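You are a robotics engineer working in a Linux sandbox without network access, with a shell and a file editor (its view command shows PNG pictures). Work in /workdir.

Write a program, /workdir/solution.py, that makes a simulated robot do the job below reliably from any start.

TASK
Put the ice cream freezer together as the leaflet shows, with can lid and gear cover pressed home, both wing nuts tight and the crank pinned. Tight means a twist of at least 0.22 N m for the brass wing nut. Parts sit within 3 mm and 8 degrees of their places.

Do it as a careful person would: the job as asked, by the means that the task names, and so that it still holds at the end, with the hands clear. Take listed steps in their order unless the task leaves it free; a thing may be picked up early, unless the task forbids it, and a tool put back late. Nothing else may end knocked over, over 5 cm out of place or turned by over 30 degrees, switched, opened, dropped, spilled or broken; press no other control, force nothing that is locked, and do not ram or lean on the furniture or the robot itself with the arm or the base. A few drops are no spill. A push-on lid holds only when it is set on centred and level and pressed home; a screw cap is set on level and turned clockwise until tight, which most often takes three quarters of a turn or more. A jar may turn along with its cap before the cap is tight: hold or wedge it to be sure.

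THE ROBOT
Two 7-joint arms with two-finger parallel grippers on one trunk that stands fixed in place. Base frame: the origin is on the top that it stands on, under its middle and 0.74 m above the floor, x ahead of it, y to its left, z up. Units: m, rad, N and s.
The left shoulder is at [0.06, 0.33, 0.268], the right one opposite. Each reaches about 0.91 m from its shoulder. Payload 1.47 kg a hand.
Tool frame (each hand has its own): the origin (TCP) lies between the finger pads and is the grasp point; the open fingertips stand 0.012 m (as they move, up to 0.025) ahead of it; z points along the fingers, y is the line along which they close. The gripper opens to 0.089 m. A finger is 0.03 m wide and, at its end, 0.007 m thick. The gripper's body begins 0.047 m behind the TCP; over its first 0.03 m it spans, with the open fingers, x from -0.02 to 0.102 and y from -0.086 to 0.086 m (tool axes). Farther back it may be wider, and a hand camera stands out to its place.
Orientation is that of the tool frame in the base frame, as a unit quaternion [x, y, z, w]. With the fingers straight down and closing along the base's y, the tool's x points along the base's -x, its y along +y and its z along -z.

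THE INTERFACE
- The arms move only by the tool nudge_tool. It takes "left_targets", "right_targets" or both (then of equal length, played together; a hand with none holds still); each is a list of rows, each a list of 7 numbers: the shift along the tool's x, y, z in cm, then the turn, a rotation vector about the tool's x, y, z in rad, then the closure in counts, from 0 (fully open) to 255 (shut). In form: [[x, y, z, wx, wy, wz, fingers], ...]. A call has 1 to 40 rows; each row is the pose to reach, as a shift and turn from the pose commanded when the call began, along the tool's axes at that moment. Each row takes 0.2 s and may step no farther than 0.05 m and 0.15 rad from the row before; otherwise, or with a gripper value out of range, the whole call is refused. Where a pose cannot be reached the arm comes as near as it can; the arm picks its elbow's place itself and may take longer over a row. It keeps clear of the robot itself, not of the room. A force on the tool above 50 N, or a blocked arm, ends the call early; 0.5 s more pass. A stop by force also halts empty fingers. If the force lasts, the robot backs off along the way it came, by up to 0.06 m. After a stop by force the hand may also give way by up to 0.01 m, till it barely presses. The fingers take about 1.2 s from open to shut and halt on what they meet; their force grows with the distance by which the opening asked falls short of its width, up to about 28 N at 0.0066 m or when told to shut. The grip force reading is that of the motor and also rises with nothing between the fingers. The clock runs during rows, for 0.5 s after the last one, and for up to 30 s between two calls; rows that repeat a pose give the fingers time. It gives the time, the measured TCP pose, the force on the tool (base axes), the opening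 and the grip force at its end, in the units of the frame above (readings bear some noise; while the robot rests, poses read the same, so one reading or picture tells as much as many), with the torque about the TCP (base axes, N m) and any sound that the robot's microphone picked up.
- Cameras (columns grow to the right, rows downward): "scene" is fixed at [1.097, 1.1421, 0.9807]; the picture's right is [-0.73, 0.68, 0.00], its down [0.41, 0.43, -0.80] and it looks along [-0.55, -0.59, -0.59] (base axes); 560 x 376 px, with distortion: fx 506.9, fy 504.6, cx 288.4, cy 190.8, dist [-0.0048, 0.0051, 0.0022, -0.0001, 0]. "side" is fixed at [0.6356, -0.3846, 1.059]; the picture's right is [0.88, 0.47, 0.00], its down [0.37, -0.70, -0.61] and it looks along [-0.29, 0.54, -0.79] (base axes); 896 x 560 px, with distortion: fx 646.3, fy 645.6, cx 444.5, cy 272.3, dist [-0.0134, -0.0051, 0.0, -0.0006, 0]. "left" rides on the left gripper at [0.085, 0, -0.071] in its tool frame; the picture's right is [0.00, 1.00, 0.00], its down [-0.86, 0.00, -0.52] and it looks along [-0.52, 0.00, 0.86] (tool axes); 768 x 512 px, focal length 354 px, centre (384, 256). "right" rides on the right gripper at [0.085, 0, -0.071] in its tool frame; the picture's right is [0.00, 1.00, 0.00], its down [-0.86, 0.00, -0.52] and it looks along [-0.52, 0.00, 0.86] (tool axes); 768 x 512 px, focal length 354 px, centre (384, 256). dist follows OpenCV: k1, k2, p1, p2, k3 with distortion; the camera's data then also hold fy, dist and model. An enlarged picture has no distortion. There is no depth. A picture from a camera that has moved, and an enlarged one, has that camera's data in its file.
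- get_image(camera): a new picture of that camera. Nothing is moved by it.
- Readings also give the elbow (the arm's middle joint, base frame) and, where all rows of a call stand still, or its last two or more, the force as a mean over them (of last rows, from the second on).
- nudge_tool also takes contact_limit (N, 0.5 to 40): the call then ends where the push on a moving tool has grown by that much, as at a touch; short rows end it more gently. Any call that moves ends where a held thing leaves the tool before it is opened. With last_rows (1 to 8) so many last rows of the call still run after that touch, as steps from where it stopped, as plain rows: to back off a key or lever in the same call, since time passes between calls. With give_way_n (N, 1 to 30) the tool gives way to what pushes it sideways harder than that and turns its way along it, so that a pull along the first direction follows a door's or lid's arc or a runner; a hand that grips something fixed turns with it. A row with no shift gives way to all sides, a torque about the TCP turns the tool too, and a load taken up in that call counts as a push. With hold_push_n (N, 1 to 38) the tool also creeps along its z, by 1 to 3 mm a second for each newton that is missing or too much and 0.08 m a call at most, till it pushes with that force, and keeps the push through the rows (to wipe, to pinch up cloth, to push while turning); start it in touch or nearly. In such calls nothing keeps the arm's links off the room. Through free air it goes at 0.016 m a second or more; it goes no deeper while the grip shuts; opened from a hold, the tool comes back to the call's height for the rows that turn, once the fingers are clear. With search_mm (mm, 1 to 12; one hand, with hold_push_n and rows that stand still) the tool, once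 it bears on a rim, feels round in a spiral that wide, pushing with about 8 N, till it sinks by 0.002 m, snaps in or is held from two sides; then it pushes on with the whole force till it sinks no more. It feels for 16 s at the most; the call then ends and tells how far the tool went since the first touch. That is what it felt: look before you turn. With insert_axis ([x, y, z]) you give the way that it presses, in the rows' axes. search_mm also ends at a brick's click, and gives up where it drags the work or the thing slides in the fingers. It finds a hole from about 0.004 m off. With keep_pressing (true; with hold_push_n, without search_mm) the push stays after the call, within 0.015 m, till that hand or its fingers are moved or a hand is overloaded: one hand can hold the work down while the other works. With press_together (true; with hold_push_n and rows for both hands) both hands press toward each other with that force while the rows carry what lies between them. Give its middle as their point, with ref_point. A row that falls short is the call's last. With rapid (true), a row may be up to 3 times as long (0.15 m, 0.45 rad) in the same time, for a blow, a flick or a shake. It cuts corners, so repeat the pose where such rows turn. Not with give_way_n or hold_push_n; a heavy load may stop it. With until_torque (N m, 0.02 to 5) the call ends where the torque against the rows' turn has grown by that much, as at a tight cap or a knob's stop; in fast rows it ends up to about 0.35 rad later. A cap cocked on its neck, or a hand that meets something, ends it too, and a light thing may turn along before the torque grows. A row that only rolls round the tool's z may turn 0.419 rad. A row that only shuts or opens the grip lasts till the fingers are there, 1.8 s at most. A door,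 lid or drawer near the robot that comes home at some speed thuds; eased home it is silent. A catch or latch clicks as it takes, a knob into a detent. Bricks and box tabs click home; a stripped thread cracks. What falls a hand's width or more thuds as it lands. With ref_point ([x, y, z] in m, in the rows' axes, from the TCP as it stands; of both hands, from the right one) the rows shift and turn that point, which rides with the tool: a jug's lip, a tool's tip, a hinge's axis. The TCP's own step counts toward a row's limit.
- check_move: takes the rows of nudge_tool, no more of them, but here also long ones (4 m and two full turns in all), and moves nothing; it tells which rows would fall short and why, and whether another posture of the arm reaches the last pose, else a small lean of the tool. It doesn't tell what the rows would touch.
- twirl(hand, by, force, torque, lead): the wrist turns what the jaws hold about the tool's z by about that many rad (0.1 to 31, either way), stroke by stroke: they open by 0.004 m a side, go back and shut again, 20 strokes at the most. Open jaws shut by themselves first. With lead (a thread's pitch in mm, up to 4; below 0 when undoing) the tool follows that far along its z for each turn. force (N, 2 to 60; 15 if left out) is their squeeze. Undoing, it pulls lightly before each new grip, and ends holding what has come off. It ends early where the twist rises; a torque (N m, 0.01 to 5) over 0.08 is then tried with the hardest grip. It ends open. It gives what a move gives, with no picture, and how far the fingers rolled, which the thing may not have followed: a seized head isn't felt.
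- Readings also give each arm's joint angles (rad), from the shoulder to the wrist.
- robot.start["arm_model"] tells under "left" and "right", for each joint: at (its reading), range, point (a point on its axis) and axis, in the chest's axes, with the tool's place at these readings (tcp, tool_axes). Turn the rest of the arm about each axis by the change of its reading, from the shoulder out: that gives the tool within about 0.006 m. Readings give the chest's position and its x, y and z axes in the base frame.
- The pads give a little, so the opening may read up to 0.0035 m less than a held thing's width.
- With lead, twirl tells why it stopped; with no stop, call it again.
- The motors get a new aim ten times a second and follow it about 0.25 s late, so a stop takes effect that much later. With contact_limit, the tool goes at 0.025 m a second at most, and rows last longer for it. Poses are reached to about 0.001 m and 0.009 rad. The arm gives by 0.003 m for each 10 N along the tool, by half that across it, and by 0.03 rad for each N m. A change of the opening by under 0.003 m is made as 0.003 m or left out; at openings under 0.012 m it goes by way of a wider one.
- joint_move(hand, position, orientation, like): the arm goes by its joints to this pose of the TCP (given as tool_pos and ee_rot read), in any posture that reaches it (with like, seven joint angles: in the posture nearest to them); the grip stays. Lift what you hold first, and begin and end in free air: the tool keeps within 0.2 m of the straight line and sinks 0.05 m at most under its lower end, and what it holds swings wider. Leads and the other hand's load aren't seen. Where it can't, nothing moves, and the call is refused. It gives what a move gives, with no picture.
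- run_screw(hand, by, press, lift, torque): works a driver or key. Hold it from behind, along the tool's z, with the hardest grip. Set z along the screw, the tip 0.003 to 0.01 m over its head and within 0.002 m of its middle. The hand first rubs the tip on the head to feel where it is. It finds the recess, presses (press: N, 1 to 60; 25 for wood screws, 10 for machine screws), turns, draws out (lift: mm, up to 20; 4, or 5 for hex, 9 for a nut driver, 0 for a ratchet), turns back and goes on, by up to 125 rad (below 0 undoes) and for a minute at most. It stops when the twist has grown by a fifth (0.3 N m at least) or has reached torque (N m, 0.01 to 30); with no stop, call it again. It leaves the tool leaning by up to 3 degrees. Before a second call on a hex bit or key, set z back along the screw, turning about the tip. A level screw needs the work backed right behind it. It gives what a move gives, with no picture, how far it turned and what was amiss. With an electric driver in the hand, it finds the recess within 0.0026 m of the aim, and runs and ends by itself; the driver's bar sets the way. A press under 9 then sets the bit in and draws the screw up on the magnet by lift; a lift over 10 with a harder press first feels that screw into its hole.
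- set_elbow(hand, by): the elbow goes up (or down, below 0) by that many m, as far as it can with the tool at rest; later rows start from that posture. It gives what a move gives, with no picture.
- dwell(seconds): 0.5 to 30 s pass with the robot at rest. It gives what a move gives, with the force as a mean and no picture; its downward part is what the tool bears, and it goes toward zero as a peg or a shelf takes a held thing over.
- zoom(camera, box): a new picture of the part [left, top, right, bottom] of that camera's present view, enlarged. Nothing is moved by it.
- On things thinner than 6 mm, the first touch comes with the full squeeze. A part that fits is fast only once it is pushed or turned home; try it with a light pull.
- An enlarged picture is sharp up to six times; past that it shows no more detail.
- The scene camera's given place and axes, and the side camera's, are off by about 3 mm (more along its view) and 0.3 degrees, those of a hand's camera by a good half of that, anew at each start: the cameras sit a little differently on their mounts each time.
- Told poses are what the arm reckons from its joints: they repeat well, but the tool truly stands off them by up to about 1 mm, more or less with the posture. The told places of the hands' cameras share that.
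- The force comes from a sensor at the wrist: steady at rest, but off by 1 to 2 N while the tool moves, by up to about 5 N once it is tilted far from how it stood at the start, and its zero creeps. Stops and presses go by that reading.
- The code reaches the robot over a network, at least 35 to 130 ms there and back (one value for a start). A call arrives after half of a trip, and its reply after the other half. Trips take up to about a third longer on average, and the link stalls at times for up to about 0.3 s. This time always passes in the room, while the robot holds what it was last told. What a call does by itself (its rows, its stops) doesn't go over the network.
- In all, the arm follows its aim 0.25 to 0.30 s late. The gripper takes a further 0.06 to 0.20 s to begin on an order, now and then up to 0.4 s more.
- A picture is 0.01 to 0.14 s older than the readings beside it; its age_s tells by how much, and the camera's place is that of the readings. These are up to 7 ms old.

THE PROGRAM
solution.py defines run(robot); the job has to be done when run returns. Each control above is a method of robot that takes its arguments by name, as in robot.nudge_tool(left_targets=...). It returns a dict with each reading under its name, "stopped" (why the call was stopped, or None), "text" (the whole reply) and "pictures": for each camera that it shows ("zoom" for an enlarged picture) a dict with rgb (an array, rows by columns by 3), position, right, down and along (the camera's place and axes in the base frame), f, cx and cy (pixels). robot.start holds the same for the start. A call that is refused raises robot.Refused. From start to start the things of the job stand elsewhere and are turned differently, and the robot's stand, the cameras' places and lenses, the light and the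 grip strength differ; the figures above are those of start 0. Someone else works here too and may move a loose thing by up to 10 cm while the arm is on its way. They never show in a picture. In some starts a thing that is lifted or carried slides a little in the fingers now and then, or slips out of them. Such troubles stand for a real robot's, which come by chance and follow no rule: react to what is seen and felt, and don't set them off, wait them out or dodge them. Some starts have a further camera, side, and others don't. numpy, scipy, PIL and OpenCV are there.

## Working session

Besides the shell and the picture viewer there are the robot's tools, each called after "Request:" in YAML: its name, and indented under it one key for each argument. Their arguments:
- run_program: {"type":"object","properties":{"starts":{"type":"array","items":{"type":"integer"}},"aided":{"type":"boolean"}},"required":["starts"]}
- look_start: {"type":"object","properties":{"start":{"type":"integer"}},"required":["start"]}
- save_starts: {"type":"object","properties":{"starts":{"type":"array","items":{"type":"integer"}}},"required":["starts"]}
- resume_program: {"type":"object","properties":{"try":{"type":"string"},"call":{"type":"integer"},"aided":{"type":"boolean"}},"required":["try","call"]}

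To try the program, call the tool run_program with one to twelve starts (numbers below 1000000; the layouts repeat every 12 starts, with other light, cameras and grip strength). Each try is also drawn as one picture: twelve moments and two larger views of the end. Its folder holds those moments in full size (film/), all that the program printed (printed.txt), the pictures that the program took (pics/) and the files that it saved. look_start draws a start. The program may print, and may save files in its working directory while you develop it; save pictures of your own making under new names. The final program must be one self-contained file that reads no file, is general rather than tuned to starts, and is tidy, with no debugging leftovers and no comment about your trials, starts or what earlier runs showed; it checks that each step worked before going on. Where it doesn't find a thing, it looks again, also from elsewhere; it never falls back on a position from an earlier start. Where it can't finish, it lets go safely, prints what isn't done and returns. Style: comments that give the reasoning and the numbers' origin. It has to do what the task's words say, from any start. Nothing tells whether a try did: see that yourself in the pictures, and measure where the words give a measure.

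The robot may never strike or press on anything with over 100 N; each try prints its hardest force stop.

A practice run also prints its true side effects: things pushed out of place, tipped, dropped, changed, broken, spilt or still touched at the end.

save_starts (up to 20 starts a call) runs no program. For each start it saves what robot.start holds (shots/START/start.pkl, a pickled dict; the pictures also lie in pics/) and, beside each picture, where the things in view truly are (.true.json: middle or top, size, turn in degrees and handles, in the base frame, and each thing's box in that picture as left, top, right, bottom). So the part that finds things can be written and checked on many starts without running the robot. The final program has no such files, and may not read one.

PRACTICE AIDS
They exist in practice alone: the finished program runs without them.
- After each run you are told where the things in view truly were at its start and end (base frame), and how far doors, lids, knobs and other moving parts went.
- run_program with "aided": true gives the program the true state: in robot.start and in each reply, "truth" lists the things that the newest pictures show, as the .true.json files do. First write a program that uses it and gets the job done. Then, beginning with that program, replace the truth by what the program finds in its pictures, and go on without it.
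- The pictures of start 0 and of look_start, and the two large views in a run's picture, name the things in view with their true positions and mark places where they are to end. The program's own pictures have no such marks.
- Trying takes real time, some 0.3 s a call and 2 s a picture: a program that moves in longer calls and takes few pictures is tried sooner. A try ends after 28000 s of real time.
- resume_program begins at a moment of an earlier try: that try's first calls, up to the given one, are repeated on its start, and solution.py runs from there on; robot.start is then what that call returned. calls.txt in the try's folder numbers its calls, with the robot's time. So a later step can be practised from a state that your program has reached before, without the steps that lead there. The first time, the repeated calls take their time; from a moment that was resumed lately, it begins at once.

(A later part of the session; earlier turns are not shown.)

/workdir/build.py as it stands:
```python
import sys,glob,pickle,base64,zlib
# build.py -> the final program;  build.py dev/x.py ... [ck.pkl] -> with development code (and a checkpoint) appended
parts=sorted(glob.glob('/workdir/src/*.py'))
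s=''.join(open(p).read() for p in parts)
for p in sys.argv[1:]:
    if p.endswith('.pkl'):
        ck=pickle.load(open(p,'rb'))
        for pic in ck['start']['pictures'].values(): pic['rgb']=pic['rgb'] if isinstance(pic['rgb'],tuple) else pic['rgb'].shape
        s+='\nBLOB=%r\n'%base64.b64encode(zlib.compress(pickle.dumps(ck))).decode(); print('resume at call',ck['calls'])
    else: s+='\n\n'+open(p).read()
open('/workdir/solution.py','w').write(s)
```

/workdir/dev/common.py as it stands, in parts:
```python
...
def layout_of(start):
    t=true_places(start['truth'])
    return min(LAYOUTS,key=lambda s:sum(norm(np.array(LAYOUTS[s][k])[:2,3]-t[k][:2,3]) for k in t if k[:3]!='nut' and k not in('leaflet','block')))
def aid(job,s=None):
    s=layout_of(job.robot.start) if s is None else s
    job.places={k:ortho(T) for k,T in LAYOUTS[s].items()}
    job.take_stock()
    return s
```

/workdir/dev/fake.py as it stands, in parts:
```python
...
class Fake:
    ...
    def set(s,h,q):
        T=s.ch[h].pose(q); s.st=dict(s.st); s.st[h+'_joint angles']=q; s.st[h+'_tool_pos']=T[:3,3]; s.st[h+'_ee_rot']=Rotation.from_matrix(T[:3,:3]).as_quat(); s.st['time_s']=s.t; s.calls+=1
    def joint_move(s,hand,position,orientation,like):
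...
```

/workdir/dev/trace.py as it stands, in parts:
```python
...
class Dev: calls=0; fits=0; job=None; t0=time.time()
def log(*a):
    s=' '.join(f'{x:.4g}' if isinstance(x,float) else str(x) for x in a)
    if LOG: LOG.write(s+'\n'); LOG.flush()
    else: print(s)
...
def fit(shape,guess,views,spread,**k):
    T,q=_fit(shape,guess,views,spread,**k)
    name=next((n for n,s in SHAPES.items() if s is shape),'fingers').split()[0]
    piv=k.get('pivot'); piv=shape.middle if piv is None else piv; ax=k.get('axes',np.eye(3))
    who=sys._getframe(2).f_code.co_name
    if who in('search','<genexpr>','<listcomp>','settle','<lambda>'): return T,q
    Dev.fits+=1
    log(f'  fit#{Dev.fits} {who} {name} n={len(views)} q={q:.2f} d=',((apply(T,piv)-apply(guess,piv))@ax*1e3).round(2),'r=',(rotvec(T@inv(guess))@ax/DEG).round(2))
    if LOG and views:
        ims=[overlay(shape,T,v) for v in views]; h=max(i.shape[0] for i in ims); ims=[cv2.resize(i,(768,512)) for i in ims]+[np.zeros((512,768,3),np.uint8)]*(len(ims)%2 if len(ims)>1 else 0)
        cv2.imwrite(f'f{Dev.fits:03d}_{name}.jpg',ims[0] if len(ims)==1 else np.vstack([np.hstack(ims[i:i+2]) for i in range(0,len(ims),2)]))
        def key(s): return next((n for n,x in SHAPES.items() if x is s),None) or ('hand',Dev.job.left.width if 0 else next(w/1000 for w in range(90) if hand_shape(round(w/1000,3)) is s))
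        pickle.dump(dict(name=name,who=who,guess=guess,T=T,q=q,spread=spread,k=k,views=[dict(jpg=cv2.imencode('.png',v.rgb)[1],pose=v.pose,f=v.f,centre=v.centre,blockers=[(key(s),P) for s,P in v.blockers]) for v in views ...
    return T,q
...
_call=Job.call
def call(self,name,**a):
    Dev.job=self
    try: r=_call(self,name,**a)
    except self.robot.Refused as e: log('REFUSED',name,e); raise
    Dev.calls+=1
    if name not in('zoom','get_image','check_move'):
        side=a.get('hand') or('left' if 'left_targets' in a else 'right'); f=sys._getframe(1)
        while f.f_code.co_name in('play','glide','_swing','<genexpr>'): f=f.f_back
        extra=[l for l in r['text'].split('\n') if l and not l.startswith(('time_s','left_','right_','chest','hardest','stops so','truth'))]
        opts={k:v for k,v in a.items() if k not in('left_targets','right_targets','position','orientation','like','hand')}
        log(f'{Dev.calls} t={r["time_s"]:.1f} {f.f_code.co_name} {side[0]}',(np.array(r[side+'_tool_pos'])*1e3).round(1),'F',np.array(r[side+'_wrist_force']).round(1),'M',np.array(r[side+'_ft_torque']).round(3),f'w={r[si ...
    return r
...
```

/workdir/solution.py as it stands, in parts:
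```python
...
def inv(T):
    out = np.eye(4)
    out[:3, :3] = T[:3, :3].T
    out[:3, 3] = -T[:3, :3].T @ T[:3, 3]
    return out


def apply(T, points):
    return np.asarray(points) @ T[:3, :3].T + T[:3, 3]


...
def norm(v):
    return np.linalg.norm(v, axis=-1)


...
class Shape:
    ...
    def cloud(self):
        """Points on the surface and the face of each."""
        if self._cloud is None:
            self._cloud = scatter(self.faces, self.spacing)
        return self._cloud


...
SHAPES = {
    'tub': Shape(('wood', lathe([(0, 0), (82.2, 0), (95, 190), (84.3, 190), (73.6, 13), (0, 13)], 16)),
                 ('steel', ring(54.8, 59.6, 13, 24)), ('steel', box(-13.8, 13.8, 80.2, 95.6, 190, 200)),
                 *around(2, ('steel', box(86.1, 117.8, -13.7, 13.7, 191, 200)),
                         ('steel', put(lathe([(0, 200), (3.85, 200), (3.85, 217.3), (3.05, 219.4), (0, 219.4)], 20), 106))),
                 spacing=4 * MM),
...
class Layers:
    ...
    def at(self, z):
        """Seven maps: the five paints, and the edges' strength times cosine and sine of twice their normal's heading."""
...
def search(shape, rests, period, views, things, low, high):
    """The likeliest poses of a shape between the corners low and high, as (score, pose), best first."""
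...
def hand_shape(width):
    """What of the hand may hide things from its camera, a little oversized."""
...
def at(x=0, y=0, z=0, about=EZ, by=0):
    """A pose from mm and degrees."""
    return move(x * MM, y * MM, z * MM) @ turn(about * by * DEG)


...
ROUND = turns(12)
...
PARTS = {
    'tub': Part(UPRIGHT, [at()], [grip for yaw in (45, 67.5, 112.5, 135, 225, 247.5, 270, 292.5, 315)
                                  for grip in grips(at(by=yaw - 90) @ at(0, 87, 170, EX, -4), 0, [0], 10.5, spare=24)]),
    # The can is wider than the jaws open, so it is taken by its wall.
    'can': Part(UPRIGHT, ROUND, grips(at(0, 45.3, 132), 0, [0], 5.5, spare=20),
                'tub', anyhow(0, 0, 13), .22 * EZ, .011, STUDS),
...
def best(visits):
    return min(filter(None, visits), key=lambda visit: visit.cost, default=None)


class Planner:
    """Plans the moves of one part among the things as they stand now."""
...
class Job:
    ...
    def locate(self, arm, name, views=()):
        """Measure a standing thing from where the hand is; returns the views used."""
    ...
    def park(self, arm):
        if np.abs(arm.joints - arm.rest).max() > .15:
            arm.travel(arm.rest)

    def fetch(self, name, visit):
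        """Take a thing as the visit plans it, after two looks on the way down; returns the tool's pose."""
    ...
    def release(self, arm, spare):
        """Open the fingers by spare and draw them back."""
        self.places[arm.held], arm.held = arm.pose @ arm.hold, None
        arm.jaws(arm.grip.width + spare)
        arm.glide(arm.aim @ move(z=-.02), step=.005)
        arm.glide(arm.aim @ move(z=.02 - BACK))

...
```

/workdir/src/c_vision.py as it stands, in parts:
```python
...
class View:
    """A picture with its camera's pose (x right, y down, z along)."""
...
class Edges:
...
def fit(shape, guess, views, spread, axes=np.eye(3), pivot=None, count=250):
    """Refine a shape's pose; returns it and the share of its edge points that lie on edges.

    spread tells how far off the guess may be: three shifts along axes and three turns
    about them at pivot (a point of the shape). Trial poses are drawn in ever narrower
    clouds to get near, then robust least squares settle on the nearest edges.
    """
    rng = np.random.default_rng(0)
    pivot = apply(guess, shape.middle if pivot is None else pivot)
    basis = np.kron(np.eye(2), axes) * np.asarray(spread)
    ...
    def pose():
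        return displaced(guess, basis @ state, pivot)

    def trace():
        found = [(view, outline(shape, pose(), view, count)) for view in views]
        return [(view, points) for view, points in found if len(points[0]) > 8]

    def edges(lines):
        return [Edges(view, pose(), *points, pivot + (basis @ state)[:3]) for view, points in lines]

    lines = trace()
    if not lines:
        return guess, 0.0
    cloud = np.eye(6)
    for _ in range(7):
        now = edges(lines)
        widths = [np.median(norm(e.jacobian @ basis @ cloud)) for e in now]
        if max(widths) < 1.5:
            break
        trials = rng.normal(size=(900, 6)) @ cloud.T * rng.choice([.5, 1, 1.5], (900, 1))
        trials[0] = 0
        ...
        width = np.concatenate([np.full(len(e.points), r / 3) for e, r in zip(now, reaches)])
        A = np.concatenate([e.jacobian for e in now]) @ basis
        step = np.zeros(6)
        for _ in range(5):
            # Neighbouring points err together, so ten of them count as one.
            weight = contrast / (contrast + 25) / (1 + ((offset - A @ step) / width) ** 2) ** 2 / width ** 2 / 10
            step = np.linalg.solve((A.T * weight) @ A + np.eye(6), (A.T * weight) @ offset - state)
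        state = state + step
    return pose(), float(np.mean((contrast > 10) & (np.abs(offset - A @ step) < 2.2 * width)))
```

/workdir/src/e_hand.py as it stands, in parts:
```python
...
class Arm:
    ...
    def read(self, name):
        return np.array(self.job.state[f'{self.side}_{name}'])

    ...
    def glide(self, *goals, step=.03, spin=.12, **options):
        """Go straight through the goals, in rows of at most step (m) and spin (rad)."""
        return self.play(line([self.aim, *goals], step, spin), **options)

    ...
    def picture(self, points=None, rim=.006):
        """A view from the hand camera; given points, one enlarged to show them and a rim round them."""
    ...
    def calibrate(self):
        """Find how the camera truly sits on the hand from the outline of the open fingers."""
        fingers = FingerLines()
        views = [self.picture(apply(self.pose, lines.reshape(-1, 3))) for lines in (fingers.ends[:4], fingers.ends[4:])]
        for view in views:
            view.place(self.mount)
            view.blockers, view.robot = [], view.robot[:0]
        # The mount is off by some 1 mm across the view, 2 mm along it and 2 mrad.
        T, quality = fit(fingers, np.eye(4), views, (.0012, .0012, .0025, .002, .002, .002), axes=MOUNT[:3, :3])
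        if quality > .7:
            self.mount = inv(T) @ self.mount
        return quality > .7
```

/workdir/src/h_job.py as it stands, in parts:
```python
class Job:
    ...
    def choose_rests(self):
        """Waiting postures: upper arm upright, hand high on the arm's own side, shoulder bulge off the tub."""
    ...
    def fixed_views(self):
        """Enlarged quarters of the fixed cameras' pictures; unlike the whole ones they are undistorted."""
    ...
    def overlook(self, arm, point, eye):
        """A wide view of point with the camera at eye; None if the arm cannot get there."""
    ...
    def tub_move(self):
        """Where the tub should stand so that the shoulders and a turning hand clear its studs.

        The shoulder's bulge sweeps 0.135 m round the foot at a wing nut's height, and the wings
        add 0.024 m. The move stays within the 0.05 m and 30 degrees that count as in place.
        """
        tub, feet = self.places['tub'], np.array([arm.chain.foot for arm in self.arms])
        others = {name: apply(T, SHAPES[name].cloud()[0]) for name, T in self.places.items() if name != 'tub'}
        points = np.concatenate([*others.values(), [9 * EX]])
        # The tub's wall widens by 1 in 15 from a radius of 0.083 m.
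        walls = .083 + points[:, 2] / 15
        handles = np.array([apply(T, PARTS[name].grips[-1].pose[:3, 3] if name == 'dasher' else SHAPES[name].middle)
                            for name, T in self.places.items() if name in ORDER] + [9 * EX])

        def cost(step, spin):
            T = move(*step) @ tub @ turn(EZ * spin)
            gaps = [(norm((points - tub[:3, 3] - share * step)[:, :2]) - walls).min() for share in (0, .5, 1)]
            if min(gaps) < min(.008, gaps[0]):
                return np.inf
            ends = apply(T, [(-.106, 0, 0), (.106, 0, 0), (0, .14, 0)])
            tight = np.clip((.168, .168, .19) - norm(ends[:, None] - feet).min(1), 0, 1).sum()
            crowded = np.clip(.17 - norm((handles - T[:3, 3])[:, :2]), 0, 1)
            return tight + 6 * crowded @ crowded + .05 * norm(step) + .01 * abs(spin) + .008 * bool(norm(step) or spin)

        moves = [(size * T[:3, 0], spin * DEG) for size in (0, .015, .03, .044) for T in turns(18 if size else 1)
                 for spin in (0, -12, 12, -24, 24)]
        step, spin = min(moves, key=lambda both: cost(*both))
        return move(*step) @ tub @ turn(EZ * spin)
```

```bash
cd /workdir; python3 - <<'E'
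def sub(path,a,b,n=1):
    s=open(path).read(); assert s.count(a)>=1,(path,a); open(path,'w').write(s.replace(a,b,n))
sub('src/h_job.py',"(0, .015, .03, .044)","(0, .015, .03, .042)")
sub('src/c_vision.py',"returns it and the share of its edge points that lie on edges.","returns it and, for each view, the share of its edge points that lie on edges.")
s=open('src/c_vision.py').read().replace("return guess, 0.0","return guess, np.zeros(len(views))")
s=s.replace("""    return pose(), float(np.mean((contrast > 10) & (np.abs(offset - A @ step) < 2.2 * width)))
""","""    hits = (contrast > 10) & (np.abs(offset - A @ step) < 2.2 * width)
    shares = dict(zip((e.view for e in now), map(np.mean, np.split(hits, np.cumsum([len(e.points) for e in now])[:-1]))))
    return pose(), np.array([shares.get(view, 0) for view in views])
""")
open('src/c_vision.py','w').write(s)
sub('src/e_hand.py',"""        if quality > .7:
            self.mount = inv(T) @ self.mount
        return quality > .7""","""        if quality.mean() > .5:
            self.mount = inv(T) @ self.mount
        return quality.mean() > .5""")
sub('dev/trace.py',"q={q:.2f} d=","q={q.round(2)} d=")
sub('dev/trace.py',"'truth'))]","'truth','left joints','right joints'))]")
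sub('dev/trace.py',"dict(jpg=cv2.imencode('.png',v.rgb)[1],pose=v.pose,f=v.f,centre=v.centre,blockers=[(key(s),P) for s,P in v.blockers]) for v in views]","pack(v) for v in views]")
s=open('dev/trace.py').read()
i=s.index("        def key(s)"); j=s.index("\n",i)+1
s=s[:i]+s[j:]
open('dev/trace.py','w').write(s)
E
cat >> dev/common.py <<'E'
def skey(s): return next((n for n,x in SHAPES.items() if x is s),None) or next(w/1000 for w in range(90) if hand_shape(round(w/1000,3)) is s)
def pack(v): return dict(png=cv2.imencode('.png',v.rgb)[1],pose=v.pose,f=v.f,centre=v.centre,robot=v.robot,blockers=[(skey(s),P) for s,P in v.blockers])
def unpack(d):
    v=View(dict(rgb=cv2.imdecode(d['png'],1),f=d['f'],cx=d['centre'][0]+.5,cy=d['centre'][1]+.5),d['pose']); v.robot=d['robot']
    v.blockers=[(SHAPES[k] if isinstance(k,str) else hand_shape(round(k,3)),P) for k,P in d['blockers']]; return v
E
cat > dev/x2.py <<'E'
def run(robot):
    job=Job(robot); s=layout_of(robot.start); log('layout',s)
    for arm in job.arms: log(arm.side,arm.calibrate())
    V=job.fixed_views()+[a.picture() for a in job.arms]
    for point,eye in(((.33,-.1,0),(.4,-.17,.55)),((.15,.1,0),(.24,.05,.55)),((.38,.2,0),(.45,.15,.58))):
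        v=job.overlook(job.right,point,eye); V+=[v] if v else []; log('overlook',eye,bool(v))
    aid(job,s)
    pickle.dump(dict(views=[pack(v) for v in V],places=dict(job.places)),open('survey1.pkl','wb'))
    goal=job.tub_move(); arm=job.right
    if norm((goal-job.places['tub']).ravel())>1e-6:
        P=Planner(job,'tub'); T=job.places['tub']
        def drag(g):
            v=P.take(arm,g,T); e=v and P.take(arm,g,goal)
            return e and v._replace(cost=v.cost+e.cost)
        take=best(map(drag,P.part.grips))
        job.fetch('tub',take)
        arm.glide(goal@inv(arm.hold),step=.004,spin=.03,contact_limit=25)
        job.release(arm,.024); job.locate(arm,'tub')
    job.choose_rests(); job.park(job.right); V=[]
    for point,eye in(((.4,.45,0),(.42,.45,.52)),((.18,.65,0),(.25,.68,.5))):
        v=job.overlook(job.left,point,eye); V+=[v] if v else []; log('overlook',eye,bool(v))
    pickle.dump(dict(views=[pack(v) for v in V],places=dict(job.places)),open('survey2.pkl','wb'))
    job.park(job.left)
E
python3 build.py dev/layouts.py dev/common.py dev/trace.py dev/x2.py; cat > /tmp/o.py <<'E'
import os,sys
os.chdir('/tmp')
__name__='offline'
exec(open('/workdir/solution.py').read()); exec(open('/workdir/dev/fake.py').read())
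for n in range(12):
    job=Job(Fake(n)); t=time.time(); out=[]
    job.call=lambda name,**a:_call(job,name,**a)
    for point,eye in(((.33,-.1,0),(.4,-.17,.55)),((.15,.1,0),(.24,.05,.55)),((.38,.2,0),(.45,.15,.58))):
        out.append(bool(job.overlook(job.right,point,eye)))
    aid(job,n); goal=job.tub_move(); arm=job.right
    P=Planner(job,'tub'); T=job.places['tub']
    def drag(g):
        v=P.take(arm,g,T); e=v and P.take(arm,g,goal)
        return e and v._replace(cost=v.cost+e.cost)
    take=best(map(drag,P.part.grips)); job.places['tub']=goal
    job.choose_rests(); job.park(job.right)
    for point,eye in(((.4,.45,0),(.42,.45,.52)),((.18,.65,0),(.25,.68,.5))):
        out.append(bool(job.overlook(job.left,point,eye)))
    job.park(job.left)
    print(n,out,take and take.cost,'%.0fs'%(time.time()-t),job.robot.t)
E
sed -i "s/s.st\['time_s'\]=s.t;/s.st['time_s']=s.t; s.st['stopped']=None;/" dev/fake.py; python3 /tmp/o.py
```

```text
0 [True, True, True, True, True] 0.9562364905571337 2s 29.524598455057237
1 [True, True, True, True, True] 1.6208513937860012 2s 28.792280922297103
2 [True, True, True, True, True] 1.279938579255259 2s 28.393979729903368
3 [True, True, True, True, True] 0.9241109918378498 2s 29.670054717918276
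4 [True, True, True, True, True] 1.3134377453822061 2s 28.637184573287506
5 [True, True, True, True, True] 0.9580047683550676 2s 29.828679604435237
6 [True, True, True, True, False] 0.6213169886773573 2s 25.593454330120714
7 [True, True, True, True, True] 1.2351766399997777 2s 29.600314122491053
8 [True, True, True, True, True] 1.3029002148961615 2s 29.64642539067101
9 [True, True, True, True, True] 0.7990087299667777 2s 27.868359950377
10 [True, True, True, True, True] 1.3200404039105682 2s 29.272665855775127
11 [True, True, True, True, True] 1.308457224012453 2s 29.587724947170152
```

Request:
run_program:
  starts: [12,13,14,15,16,17,18,19,20,21,22,23]
  aided: true

```text
start 12: the program ran to its end; ended at 44 s after 44 calls; force stops 0; side effects: none; picture: runs/010_start12/film.png
truly, at the start (base frame, m): ice cream tub middle [0.242, 0.261, 0.11], turned 90.0 degrees; cream can middle [0.042, 0.171, 0.078], turned 103.0 degrees; ice cream dasher middle [0.411, 0.138, 0.032], turned -89.0 degrees; gear frame middle [0.265, 0.463, 0.016], turned 90.0 degrees; bevel gear middle [0.39, 0.649, 0.013], turned -170.0 degrees; freezer crank middle [0.381, 0.489, 0.013], turned 78.0 degrees; crank pin middle [0.186, 0.603, 0.02], turned 10.0 degrees; cream can lid middle [0.333, -0.172, 0.014], turned 166.0 degrees; brass wing nut middle [0.321, 0.106, 0.009], turned -39.0 degrees; brass wing nut middle [0.48, 0.41, 0.009], turned -79.0 degrees; gear cover middle [0.186, 0.696, 0.018], turned 83.0 degrees; pin block middle [0.382, 0.57, 0.014], turned 90.0 degrees
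truly, at the end (base frame, m): ice cream tub middle [0.276, 0.246, 0.11], turned 103.0 degrees; cream can middle [0.042, 0.171, 0.078], turned 103.0 degrees; ice cream dasher middle [0.411, 0.138, 0.032], turned -89.0 degrees; gear frame middle [0.265, 0.463, 0.016], turned 90.0 degrees; bevel gear middle [0.39, 0.649, 0.013], turned -170.0 degrees; freezer crank middle [0.381, 0.489, 0.013], turned 78.0 degrees; crank pin middle [0.186, 0.603, 0.02], turned 10.0 degrees; cream can lid middle [0.333, -0.172, 0.014], turned 166.0 degrees; brass wing nut middle [0.321, 0.106, 0.009], turned -39.0 degrees; brass wing nut middle [0.48, 0.41, 0.009], turned -79.0 degrees; gear cover middle [0.186, 0.696, 0.018], turned 83.0 degrees; leaflet middle [-0.043, 0.623, 0.133], turned 85.0 degrees

start 13: the program ran to its end; ended at 48 s after 45 calls; force stops 0; side effects: none; picture: runs/010_start13/film.png
truly, at the start (base frame, m): ice cream tub middle [0.251, 0.315, 0.11], turned 90.0 degrees; cream can middle [0.201, 0.135, 0.078], turned 95.0 degrees; ice cream dasher middle [0.348, 0.043, 0.032], turned -110.0 degrees; gear frame middle [0.215, 0.513, 0.016], turned 90.0 degrees; bevel gear middle [0.09, 0.683, 0.013], turned 26.0 degrees; freezer crank middle [0.383, 0.546, 0.013], turned 100.0 degrees; crank pin middle [0.175, 0.675, 0.02], turned -75.0 degrees; brass wing nut middle [0.411, 0.23, 0.009], turned -115.0 degrees; brass wing nut middle [0.414, 0.444, 0.009], turned -165.0 degrees; gear cover middle [0.401, 0.724, 0.018], turned 91.0 degrees; leaflet middle [-0.121, 0.594, 0.133], turned 86.0 degrees
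truly, at the end (base frame, m): ice cream tub middle [0.286, 0.3, 0.11], turned 114.0 degrees; cream can middle [0.201, 0.135, 0.078], turned 95.0 degrees; ice cream dasher middle [0.348, 0.043, 0.032], turned -110.0 degrees; gear frame middle [0.215, 0.513, 0.016], turned 90.0 degrees; bevel gear middle [0.09, 0.683, 0.013], turned 26.0 degrees; freezer crank middle [0.383, 0.546, 0.013], turned 100.0 degrees; crank pin middle [0.175, 0.675, 0.02], turned -75.0 degrees; cream can lid middle [0.038, 0.156, 0.014], turned 78.0 degrees; brass wing nut middle [0.411, 0.23, 0.009], turned -115.0 degrees; brass wing nut middle [0.414, 0.444, 0.009], turned -165.0 degrees; gear cover middle [0.401, 0.724, 0.018], turned 91.0 degrees; leaflet middle [-0.121, 0.594, 0.133], turned 86.0 degrees

start 14: the program ran to its end; ended at 43 s after 44 calls; force stops 0; side effects: none; picture: runs/010_start14/film.png
truly, at the start (base frame, m): ice cream tub middle [0.282, 0.266, 0.11], turned 91.0 degrees; cream can middle [0.205, 0.083, 0.078], turned -49.0 degrees; ice cream dasher middle [0.363, 0.015, 0.032], turned -92.0 degrees; gear frame middle [0.265, 0.463, 0.016], turned 90.0 degrees; bevel gear middle [0.453, 0.343, 0.013], turned -68.0 degrees; freezer crank middle [0.392, 0.508, 0.013], turned 97.0 degrees; crank pin middle [0.149, 0.633, 0.02], turned -37.0 degrees; cream can lid middle [0.214, -0.168, 0.014], turned 123.0 degrees; brass wing nut middle [0.428, 0.131, 0.009], turned -88.0 degrees; brass wing nut middle [0.487, 0.192, 0.009], turned 137.0 degrees; gear cover middle [0.399, 0.644, 0.018], turned -179.0 degrees; leaflet middle [-0.041, 0.667, 0.133], turned 71.0 degrees
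truly, at the end (base frame, m): ice cream tub middle [0.3, 0.234, 0.11], turned 91.0 degrees; cream can middle [0.205, 0.083, 0.078], turned -49.0 degrees; ice cream dasher middle [0.363, 0.015, 0.032], turned -92.0 degrees; gear frame middle [0.265, 0.463, 0.016], turned 90.0 degrees; bevel gear middle [0.453, 0.343, 0.013], turned -68.0 degrees; freezer crank middle [0.392, 0.508, 0.013], turned 97.0 degrees; crank pin middle [0.149, 0.633, 0.02], turned -37.0 degrees; cream can lid middle [0.214, -0.168, 0.014], turned 123.0 degrees; brass wing nut middle [0.428, 0.131, 0.009], turned -88.0 degrees; brass wing nut middle [0.487, 0.192, 0.009], turned 137.0 degrees; gear cover middle [0.399, 0.644, 0.018], turned -179.0 degrees; pin block middle [0.382, 0.57, 0.014], turned 90.0 degrees; leaflet middle [-0.041, 0.667, 0.133], turned 71.0 degrees

start 15: the program ran to its end; ended at 42 s after 44 calls; force stops 0; side effects: none; picture: runs/010_start15/film.png
truly, at the start (base frame, m): ice cream tub middle [0.275, 0.259, 0.11], turned 86.0 degrees; cream can middle [0.239, 0.057, 0.078], turned 87.0 degrees; ice cream dasher middle [0.353, -0.011, 0.032], turned -98.0 degrees; gear frame middle [0.265, 0.463, 0.016], turned 90.0 degrees; bevel gear middle [0.105, 0.596, 0.013], turned -121.0 degrees; freezer crank middle [0.344, 0.477, 0.013], turned 105.0 degrees; crank pin middle [0.165, 0.572, 0.02], turned -59.0 degrees; cream can lid middle [0.213, -0.093, 0.014], turned -77.0 degrees; brass wing nut middle [0.461, 0.126, 0.009], turned 89.0 degrees; brass wing nut middle [0.458, 0.293, 0.009], turned -94.0 degrees; gear cover middle [0.219, 0.668, 0.018], turned -160.0 degrees; pin block middle [0.382, 0.57, 0.014], turned 90.0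 degrees
truly, at the end (base frame, m): ice cream tub middle [0.303, 0.234, 0.11], turned 87.0 degrees; cream can middle [0.239, 0.057, 0.078], turned 87.0 degrees; ice cream dasher middle [0.353, -0.011, 0.032], turned -98.0 degrees; gear frame middle [0.265, 0.463, 0.016], turned 90.0 degrees; bevel gear middle [0.105, 0.596, 0.013], turned -121.0 degrees; freezer crank middle [0.344, 0.477, 0.013], turned 105.0 degrees; crank pin middle [0.165, 0.572, 0.02], turned -59.0 degrees; cream can lid middle [0.213, -0.093, 0.014], turned -77.0 degrees; brass wing nut middle [0.461, 0.126, 0.009], turned 89.0 degrees; brass wing nut middle [0.458, 0.293, 0.009], turned -94.0 degrees; gear cover middle [0.219, 0.668, 0.018], turned -160.0 degrees; pin block middle [0.382, 0.57, 0.014], turned 90.0 degrees

start 16: the program ran to its end; ended at 41 s after 44 calls; force stops 0; side effects: none; picture: runs/010_start16/film.png
truly, at the start (base frame, m): ice cream tub middle [0.25, 0.247, 0.11], turned 87.0 degrees; cream can middle [0.052, 0.118, 0.078], turned 180.0 degrees; ice cream dasher middle [0.358, 0.017, 0.032], turned -92.0 degrees; gear frame middle [0.265, 0.463, 0.016], turned 90.0 degrees; bevel gear middle [0.085, 0.567, 0.013], turned -111.0 degrees; freezer crank middle [0.33, 0.496, 0.013], turned 81.0 degrees; crank pin middle [0.265, 0.645, 0.02], turned -178.0 degrees; cream can lid middle [0.24, -0.113, 0.014], turned -13.0 degrees; brass wing nut middle [0.426, 0.227, 0.009], turned 82.0 degrees; brass wing nut middle [0.463, 0.36, 0.009], turned -44.0 degrees; gear cover middle [0.46, 0.479, 0.018], turned 141.0 degrees; leaflet middle [-0.08, 0.623, 0.133], turned 84.0 degrees
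truly, at the end (base frame, m): ice cream tub middle [0.268, 0.214, 0.11], turned 99.0 degrees; cream can middle [0.052, 0.118, 0.078], turned 180.0 degrees; ice cream dasher middle [0.358, 0.017, 0.032], turned -92.0 degrees; gear frame middle [0.265, 0.463, 0.016], turned 90.0 degrees; bevel gear middle [0.085, 0.567, 0.013], turned -111.0 degrees; freezer crank middle [0.33, 0.496, 0.013], turned 81.0 degrees; crank pin middle [0.265, 0.645, 0.02], turned -178.0 degrees; cream can lid middle [0.24, -0.113, 0.014], turned -13.0 degrees; brass wing nut middle [0.426, 0.227, 0.009], turned 82.0 degrees; brass wing nut middle [0.463, 0.36, 0.009], turned -44.0 degrees; gear cover middle [0.46, 0.479, 0.018], turned 141.0 degrees; leaflet middle [-0.08, 0.623, 0.133], turned 84.0 degrees; pin block middle [0.382, 0.57, 0.014], turned 90.0 degrees

start 17: the program ran to its end; ended at 43 s after 44 calls; force stops 0; side effects: none; picture: runs/010_start17/film.png
truly, at the start (base frame, m): ice cream tub middle [0.269, 0.263, 0.11], turned 88.0 degrees; cream can middle [0.16, 0.041, 0.078], turned 87.0 degrees; ice cream dasher middle [0.343, -0.035, 0.032], turned -95.0 degrees; gear frame middle [0.262, 0.461, 0.016], turned 90.0 degrees; bevel gear middle [0.107, 0.63, 0.013], turned 72.0 degrees; freezer crank middle [0.343, 0.492, 0.013], turned 99.0 degrees; crank pin middle [0.167, 0.585, 0.02], turned 32.0 degrees; cream can lid middle [0.15, -0.105, 0.014], turned -108.0 degrees; brass wing nut middle [0.442, 0.353, 0.009], turned -74.0 degrees; brass wing nut middle [0.355, 0.651, 0.009], turned 135.0 degrees; gear cover middle [0.235, 0.611, 0.018], turned 106.0 degrees; leaflet middle [-0.088, 0.607, 0.133], turned 86.0 degrees
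truly, at the end (base frame, m): ice cream tub middle [0.273, 0.224, 0.11], turned 100.0 degrees; cream can middle [0.16, 0.041, 0.078], turned 87.0 degrees; ice cream dasher middle [0.343, -0.035, 0.032], turned -95.0 degrees; gear frame middle [0.262, 0.461, 0.016], turned 90.0 degrees; bevel gear middle [0.107, 0.63, 0.013], turned 72.0 degrees; freezer crank middle [0.343, 0.492, 0.013], turned 99.0 degrees; crank pin middle [0.167, 0.585, 0.02], turned 32.0 degrees; cream can lid middle [0.15, -0.105, 0.014], turned -108.0 degrees; brass wing nut middle [0.442, 0.353, 0.009], turned -74.0 degrees; brass wing nut middle [0.355, 0.651, 0.009], turned 135.0 degrees; gear cover middle [0.235, 0.611, 0.018], turned 106.0 degrees; leaflet middle [-0.088, 0.607, 0.133], turned 86.0 degrees; pin block middle [0.382, 0.57, 0.014], turned 90.0 degrees

start 18: the program ran to its end; ended at 30 s after 31 calls; force stops 0; side effects: none; picture: runs/010_start18/film.png
truly, at the start (base frame, m): ice cream tub middle [0.388, 0.039, 0.11], turned 40.0 degrees; cream can middle [0.134, 0.143, 0.078], turned 47.0 degrees; ice cream dasher middle [0.282, -0.201, 0.032], turned -130.0 degrees; gear frame middle [0.485, 0.259, 0.016], turned 40.0 degrees; bevel gear middle [0.701, 0.127, 0.013], turned 118.0 degrees; freezer crank middle [0.587, 0.242, 0.013], turned 64.0 degrees; crank pin middle [0.672, 0.308, 0.02], turned -136.0 degrees; cream can lid middle [0.133, -0.072, 0.014], turned -104.0 degrees; brass wing nut middle [0.483, -0.105, 0.009], turned -97.0 degrees; brass wing nut middle [0.422, -0.185, 0.009], turned -52.0 degrees; gear cover middle [0.629, 0.382, 0.018], turned 4.0 degrees; leaflet middle [0.322, 0.54, 0.133], turned 45.0 degrees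; pin block middle [0.672, 0.206, 0.014], turned 45.0 degrees
truly, at the end (base frame, m): ice cream tub middle [0.388, 0.039, 0.11], turned 40.0 degrees; cream can middle [0.134, 0.143, 0.078], turned 47.0 degrees; ice cream dasher middle [0.282, -0.201, 0.032], turned -130.0 degrees; gear frame middle [0.485, 0.259, 0.016], turned 40.0 degrees; bevel gear middle [0.701, 0.127, 0.013], turned 118.0 degrees; freezer crank middle [0.587, 0.242, 0.013], turned 64.0 degrees; crank pin middle [0.672, 0.308, 0.02], turned -136.0 degrees; cream can lid middle [0.133, -0.072, 0.014], turned -104.0 degrees; brass wing nut middle [0.483, -0.105, 0.009], turned -97.0 degrees; brass wing nut middle [0.422, -0.185, 0.009], turned -52.0 degrees; gear cover middle [0.629, 0.382, 0.018], turned 4.0 degrees; leaflet middle [0.322, 0.54, 0.133], turned 45.0 degrees

start 19: the program ran to its end; ended at 46 s after 44 calls; force stops 0; side effects: none; picture: runs/010_start19/film.png
truly, at the start (base frame, m): ice cream tub middle [0.27, 0.251, 0.11], turned 90.0 degrees; cream can middle [0.165, 0.066, 0.078], turned 6.0 degrees; ice cream dasher middle [0.377, 0.034, 0.032], turned -77.0 degrees; gear frame middle [0.266, 0.451, 0.016], turned 91.0 degrees; bevel gear middle [0.175, 0.64, 0.013], turned 49.0 degrees; freezer crank middle [0.401, 0.502, 0.013], turned 87.0 degrees; crank pin middle [0.473, 0.339, 0.02], turned -175.0 degrees; cream can lid middle [0.234, -0.084, 0.014], turned 75.0 degrees; brass wing nut middle [0.447, 0.209, 0.009], turned 6.0 degrees; brass wing nut middle [0.427, 0.262, 0.009], turned 28.0 degrees; gear cover middle [0.295, 0.648, 0.018], turned 112.0 degrees; leaflet middle [-0.011, 0.695, 0.133], turned 83.0 degrees
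truly, at the end (base frame, m): ice cream tub middle [0.274, 0.213, 0.11], turned 102.0 degrees; cream can middle [0.165, 0.066, 0.078], turned 6.0 degrees; ice cream dasher middle [0.377, 0.034, 0.032], turned -77.0 degrees; gear frame middle [0.266, 0.451, 0.016], turned 91.0 degrees; bevel gear middle [0.175, 0.64, 0.013], turned 49.0 degrees; freezer crank middle [0.401, 0.502, 0.013], turned 87.0 degrees; crank pin middle [0.473, 0.339, 0.02], turned -175.0 degrees; cream can lid middle [0.234, -0.084, 0.014], turned 75.0 degrees; brass wing nut middle [0.447, 0.209, 0.009], turned 6.0 degrees; brass wing nut middle [0.427, 0.262, 0.009], turned 28.0 degrees; gear cover middle [0.295, 0.648, 0.018], turned 112.0 degrees; leaflet middle [-0.011, 0.695, 0.133], turned 83.0 degrees

start 20: the program ran to its end; ended at 39 s after 44 calls; force stops 0; side effects: none; picture: runs/010_start20/film.png
truly, at the start (base frame, m): ice cream tub middle [0.257, 0.237, 0.11], turned 87.0 degrees; cream can middle [0.204, 0.06, 0.078], turned -13.0 degrees; ice cream dasher middle [0.388, 0.01, 0.032], turned -74.0 degrees; gear frame middle [0.223, 0.467, 0.016], turned 88.0 degrees; bevel gear middle [0.273, 0.622, 0.013], turned -25.0 degrees; freezer crank middle [0.305, 0.49, 0.013], turned 79.0 degrees; crank pin middle [0.419, 0.265, 0.02], turned 90.0 degrees; cream can lid middle [0.108, -0.117, 0.014], turned -68.0 degrees; brass wing nut middle [0.419, 0.443, 0.009], turned 133.0 degrees; brass wing nut middle [0.462, 0.152, 0.009], turned 164.0 degrees; gear cover middle [0.179, 0.683, 0.018], turned -9.0 degrees; leaflet middle [-0.069, 0.62, 0.133], turned 103.0 degrees
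truly, at the end (base frame, m): ice cream tub middle [0.268, 0.213, 0.11], turned 100.0 degrees; cream can middle [0.204, 0.06, 0.078], turned -13.0 degrees; ice cream dasher middle [0.388, 0.01, 0.032], turned -74.0 degrees; gear frame middle [0.223, 0.467, 0.016], turned 88.0 degrees; bevel gear middle [0.273, 0.622, 0.013], turned -25.0 degrees; freezer crank middle [0.305, 0.49, 0.013], turned 79.0 degrees; crank pin middle [0.419, 0.265, 0.02], turned 90.0 degrees; cream can lid middle [0.108, -0.117, 0.014], turned -68.0 degrees; brass wing nut middle [0.419, 0.443, 0.009], turned 133.0 degrees; brass wing nut middle [0.462, 0.152, 0.009], turned 164.0 degrees; gear cover middle [0.179, 0.683, 0.018], turned -9.0 degrees; leaflet middle [-0.069, 0.62, 0.133], turned 103.0 degrees; pin block middle [0.382, 0.57, 0.014], turned 90.0 degrees

start 21: the program ran to its end; ended at 25 s after 32 calls; force stops 0; side effects: none; picture: runs/010_start21/film.png
truly, at the start (base frame, m): ice cream tub middle [0.467, 0.173, 0.11], turned 48.0 degrees; cream can middle [0.238, 0.233, 0.078], turned 130.0 degrees; ice cream dasher middle [0.339, -0.077, 0.032], turned -132.0 degrees; gear frame middle [0.585, 0.352, 0.016], turned 45.0 degrees; bevel gear middle [0.76, 0.518, 0.013], turned 117.0 degrees; freezer crank middle [0.688, 0.286, 0.013], turned 49.0 degrees; crank pin middle [0.67, 0.446, 0.02], turned 57.0 degrees; cream can lid middle [0.219, 0.045, 0.014], turned 127.0 degrees; brass wing nut middle [0.529, 0.006, 0.009], turned -175.0 degrees; brass wing nut middle [0.473, -0.067, 0.009], turned 118.0 degrees; gear cover middle [0.634, 0.589, 0.018], turned 0.0 degrees; leaflet middle [0.363, 0.657, 0.133], turned 45.0 degrees
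truly, at the end (base frame, m): ice cream tub middle [0.467, 0.173, 0.11], turned 48.0 degrees; cream can middle [0.238, 0.233, 0.078], turned 130.0 degrees; ice cream dasher middle [0.339, -0.077, 0.032], turned -132.0 degrees; gear frame middle [0.585, 0.352, 0.016], turned 45.0 degrees; bevel gear middle [0.76, 0.518, 0.013], turned 117.0 degrees; freezer crank middle [0.688, 0.286, 0.013], turned 49.0 degrees; crank pin middle [0.67, 0.446, 0.02], turned 57.0 degrees; cream can lid middle [0.219, 0.045, 0.014], turned 127.0 degrees; brass wing nut middle [0.529, 0.006, 0.009], turned -175.0 degrees; brass wing nut middle [0.473, -0.067, 0.009], turned 118.0 degrees; gear cover middle [0.634, 0.589, 0.018], turned 0.0 degrees; leaflet middle [0.363, 0.657, 0.133], turned 45.0 degrees

start 22: the program ran to its end; ended at 45 s after 44 calls; force stops 0; side effects: none; picture: runs/010_start22/film.png
truly, at the start (base frame, m): ice cream tub middle [0.27, 0.251, 0.11], turned 90.0 degrees; cream can middle [0.153, 0.036, 0.078], turned 16.0 degrees; ice cream dasher middle [0.341, 0.009, 0.032], turned -109.0 degrees; gear frame middle [0.265, 0.463, 0.016], turned 90.0 degrees; bevel gear middle [0.204, 0.619, 0.013], turned -176.0 degrees; freezer crank middle [0.337, 0.496, 0.013], turned 95.0 degrees; crank pin middle [0.335, 0.642, 0.02], turned 142.0 degrees; cream can lid middle [0.19, -0.153, 0.014], turned -92.0 degrees; brass wing nut middle [0.429, 0.464, 0.009], turned 95.0 degrees; brass wing nut middle [0.435, 0.297, 0.009], turned 26.0 degrees; gear cover middle [0.076, 0.532, 0.018], turned 148.0 degrees; leaflet middle [-0.1, 0.588, 0.133], turned 86.0 degrees
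truly, at the end (base frame, m): ice cream tub middle [0.289, 0.218, 0.11], turned 90.0 degrees; cream can middle [0.153, 0.036, 0.078], turned 16.0 degrees; ice cream dasher middle [0.341, 0.009, 0.032], turned -109.0 degrees; gear frame middle [0.265, 0.463, 0.016], turned 90.0 degrees; bevel gear middle [0.204, 0.619, 0.013], turned -176.0 degrees; freezer crank middle [0.337, 0.496, 0.013], turned 95.0 degrees; crank pin middle [0.335, 0.642, 0.02], turned 142.0 degrees; cream can lid middle [0.19, -0.153, 0.014], turned -92.0 degrees; brass wing nut middle [0.429, 0.464, 0.009], turned 95.0 degrees; brass wing nut middle [0.435, 0.297, 0.009], turned 26.0 degrees; gear cover middle [0.076, 0.532, 0.018], turned 148.0 degrees; pin block middle [0.382, 0.57, 0.014], turned 90.0 degrees

start 23: the program ran to its end; ended at 44 s after 44 calls; force stops 0; side effects: none; picture: runs/010_start23/film.png
truly, at the start (base frame, m): ice cream tub middle [0.263, 0.248, 0.11], turned 86.0 degrees; cream can middle [0.267, 0.063, 0.078], turned 92.0 degrees; ice cream dasher middle [0.449, 0.109, 0.032], turned -86.0 degrees; gear frame middle [0.265, 0.463, 0.016], turned 90.0 degrees; bevel gear middle [0.131, 0.592, 0.013], turned -73.0 degrees; freezer crank middle [0.392, 0.475, 0.013], turned 79.0 degrees; crank pin middle [0.354, 0.674, 0.02], turned 173.0 degrees; cream can lid middle [0.289, -0.128, 0.014], turned -85.0 degrees; brass wing nut middle [0.068, 0.148, 0.009], turned 140.0 degrees; brass wing nut middle [0.457, 0.379, 0.009], turned -41.0 degrees; gear cover middle [0.282, 0.705, 0.018], turned 84.0 degrees; pin block middle [0.382, 0.57, 0.014], turned 90.0 degrees
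truly, at the end (base frame, m): ice cream tub middle [0.299, 0.249, 0.11], turned 99.0 degrees; cream can middle [0.267, 0.063, 0.078], turned 92.0 degrees; ice cream dasher middle [0.449, 0.109, 0.032], turned -86.0 degrees; gear frame middle [0.265, 0.463, 0.016], turned 90.0 degrees; bevel gear middle [0.131, 0.592, 0.013], turned -73.0 degrees; freezer crank middle [0.392, 0.475, 0.013], turned 79.0 degrees; crank pin middle [0.354, 0.674, 0.02], turned 173.0 degrees; cream can lid middle [0.289, -0.128, 0.014], turned -85.0 degrees; brass wing nut middle [0.068, 0.148, 0.009], turned 140.0 degrees; brass wing nut middle [0.457, 0.379, 0.009], turned -41.0 degrees; gear cover middle [0.282, 0.705, 0.018], turned 84.0 degrees; leaflet middle [-0.075, 0.661, 0.133], turned 91.0 degrees
```

```bash
cd /workdir; python3 build.py dev/layouts.py dev/common.py; cat > dev/det.py <<'E'
import sys
exec(open('/workdir/solution.py').read())
def load(run):
    a,b=(pickle.load(open(f'{run}/survey{k}.pkl','rb')) for k in(1,2))
    return [unpack(v) for v in a['views']],[unpack(v) for v in b['views']],a['places'],b['places']
def err(name,T,U):
    P=SHAPES[name].cloud()[0][::7]
    return cKDTree(apply(U,SHAPES[name].cloud()[0])).query(apply(T,P))[0].mean()*1e3
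E
cat > /tmp/d1.py <<'E'
exec(open('/workdir/dev/det.py').read())
for n in map(int,sys.argv[2:]):
    V1,V2,P1,P2=load(f'/workdir/runs/010_start{n}')
    if n==12:
        ims=[cv2.resize(v.rgb[...,::-1],(384,256),interpolation=cv2.INTER_AREA) for v in V1+V2]; ims+=[ims[0]*0]*(-len(ims)%4)
        cv2.imwrite('/tmp/m.png',np.vstack([np.hstack(ims[i:i+4]) for i in range(0,len(ims),4)]))
    known=[]; out=f'{n}:'
    for name in sys.argv[1].split(','):
        t=time.time(); S=SHAPES[name]; part=PARTS.get(name)
        rests=part.rests if part else [at()]
        if name=='nut 1': rests=rests[1:]
        if name=='crank': rests=rests[1:]
        period=2*math.pi/(len(part.twins) if part and len(rests)==1 and name not in('nut 1','dasher') else 1) if name!='block' else math.pi/2
        if part and part.twins is ROUND: period=1e-3
        V=V1 if name=='tub' else V1+V2
        c=search(S,rests,period,V,known,(-.2,-.45),(.85,.85))
        es=[min(err(name,T,P1[k]) for k in P1 if k[:3]==name[:3]) for _,T in c]
        out+=f'\n  {name} {time.time()-t:.1f}s '+' '.join(f'{s:.2f}({e:.0f})' for (s,_),e in zip(c,es))
        if name!='nut 1': known.append((S,P1[name]))
    print(out,flush=True)
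E
python3 /tmp/d1.py "tub,can,leaflet,frame,lid,dasher,crank,cover,gear,nut 1,pin,block" 12 13 18
```

```text
12:
  tub 0.7s 1.27(3) 1.16(4) 1.10(2) 1.08(4) 0.98(5)
  can 0.4s 2.32(2) 0.80(414) 0.72(536)
  leaflet 0.6s 1.25(19) 1.15(924) 1.13(772) 1.06(688) 0.96(623)
  frame 0.7s 1.65(2) 1.03(15) 0.87(12) 0.87(703) 0.79(760)
  lid 0.8s 2.20(1) 0.74(437) 0.67(648)
  dasher 1.2s 1.21(2) 1.19(4) 0.84(15) 0.82(255) 0.74(11)
  crank 2.9s 1.60(2) 1.02(18) 0.98(299) 0.97(881) 0.92(297)
  cover 0.7s 1.75(1) 0.88(7) 0.77(179)
  gear 0.8s 1.72(1) 1.06(526) 0.92(237)
  nut 1 1.5s 1.37(2) 1.23(2) 1.03(2) 1.00(2) 0.90(2)
  pin 0.5s 1.13(2) 0.70(1076) 0.66(1022)
  block 0.6s 1.73(2) 1.72(2) 1.38(24) 1.36(302) 1.35(305)
13:
  tub 0.5s 1.42(1) 1.22(3) 1.20(4) 1.12(4) 1.02(4)
  can 0.3s 2.24(2) 0.82(495) 0.75(360)
  leaflet 0.6s 1.28(4) 1.00(39) 0.91(840) 0.82(82) 0.81(70)
  frame 0.6s 1.55(2) 0.95(13) 0.87(12) 0.83(697) 0.71(353)
  lid 0.7s 2.26(1) 0.81(432) 0.81(547)
  dasher 1.1s 1.16(2) 1.09(4) 0.89(16) 0.80(37) 0.74(10)
  crank 2.7s 1.50(2) 0.98(16) 0.84(1044) 0.81(18) 0.76(999)
  cover 0.7s 1.84(2) 0.68(282) 0.63(7)
  gear 0.7s 1.65(1) 0.81(527) 0.80(375)
  nut 1 1.4s 1.25(1) 0.93(2) 0.91(2) 0.87(3) 0.74(5)
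  pin 0.5s 1.20(1) 0.66(1018) 0.61(367)
  block 0.6s 1.77(45) 1.68(46) 1.29(193) 1.26(215) 1.25(33)
18:
  tub 0.5s 1.42(4) 1.36(3) 1.18(3) 1.18(4) 1.08(4)
  can 0.2s 2.30(2) 1.06(449) 0.79(700)
  leaflet 0.6s 1.27(4) 1.01(634) 1.01(31) 0.95(638) 0.93(734)
  frame 0.6s 1.55(1) 0.91(13) 0.80(514) 0.80(467) 0.79(11)
  lid 0.6s 2.01(1) 0.73(431) 0.71(414)
  dasher 1.0s 1.15(3) 1.11(2) 0.76(444) 0.76(450) 0.72(166)
  crank 2.6s 1.63(2) 0.99(18) 0.89(755) 0.89(752) 0.88(19)
  cover 0.6s 2.01(1) 0.77(8) 0.74(240)
  gear 0.6s 1.69(2) 0.79(300) 0.69(400)
  nut 1 1.3s 1.01(1) 0.75(2) 0.69(3) 0.66(6) 0.64(5)
  pin 0.5s 1.22(1) 0.72(676) 0.64(617)
  block 0.6s 1.91(1) 1.42(10) 1.40(965) 1.29(950) 1.24(7)
```

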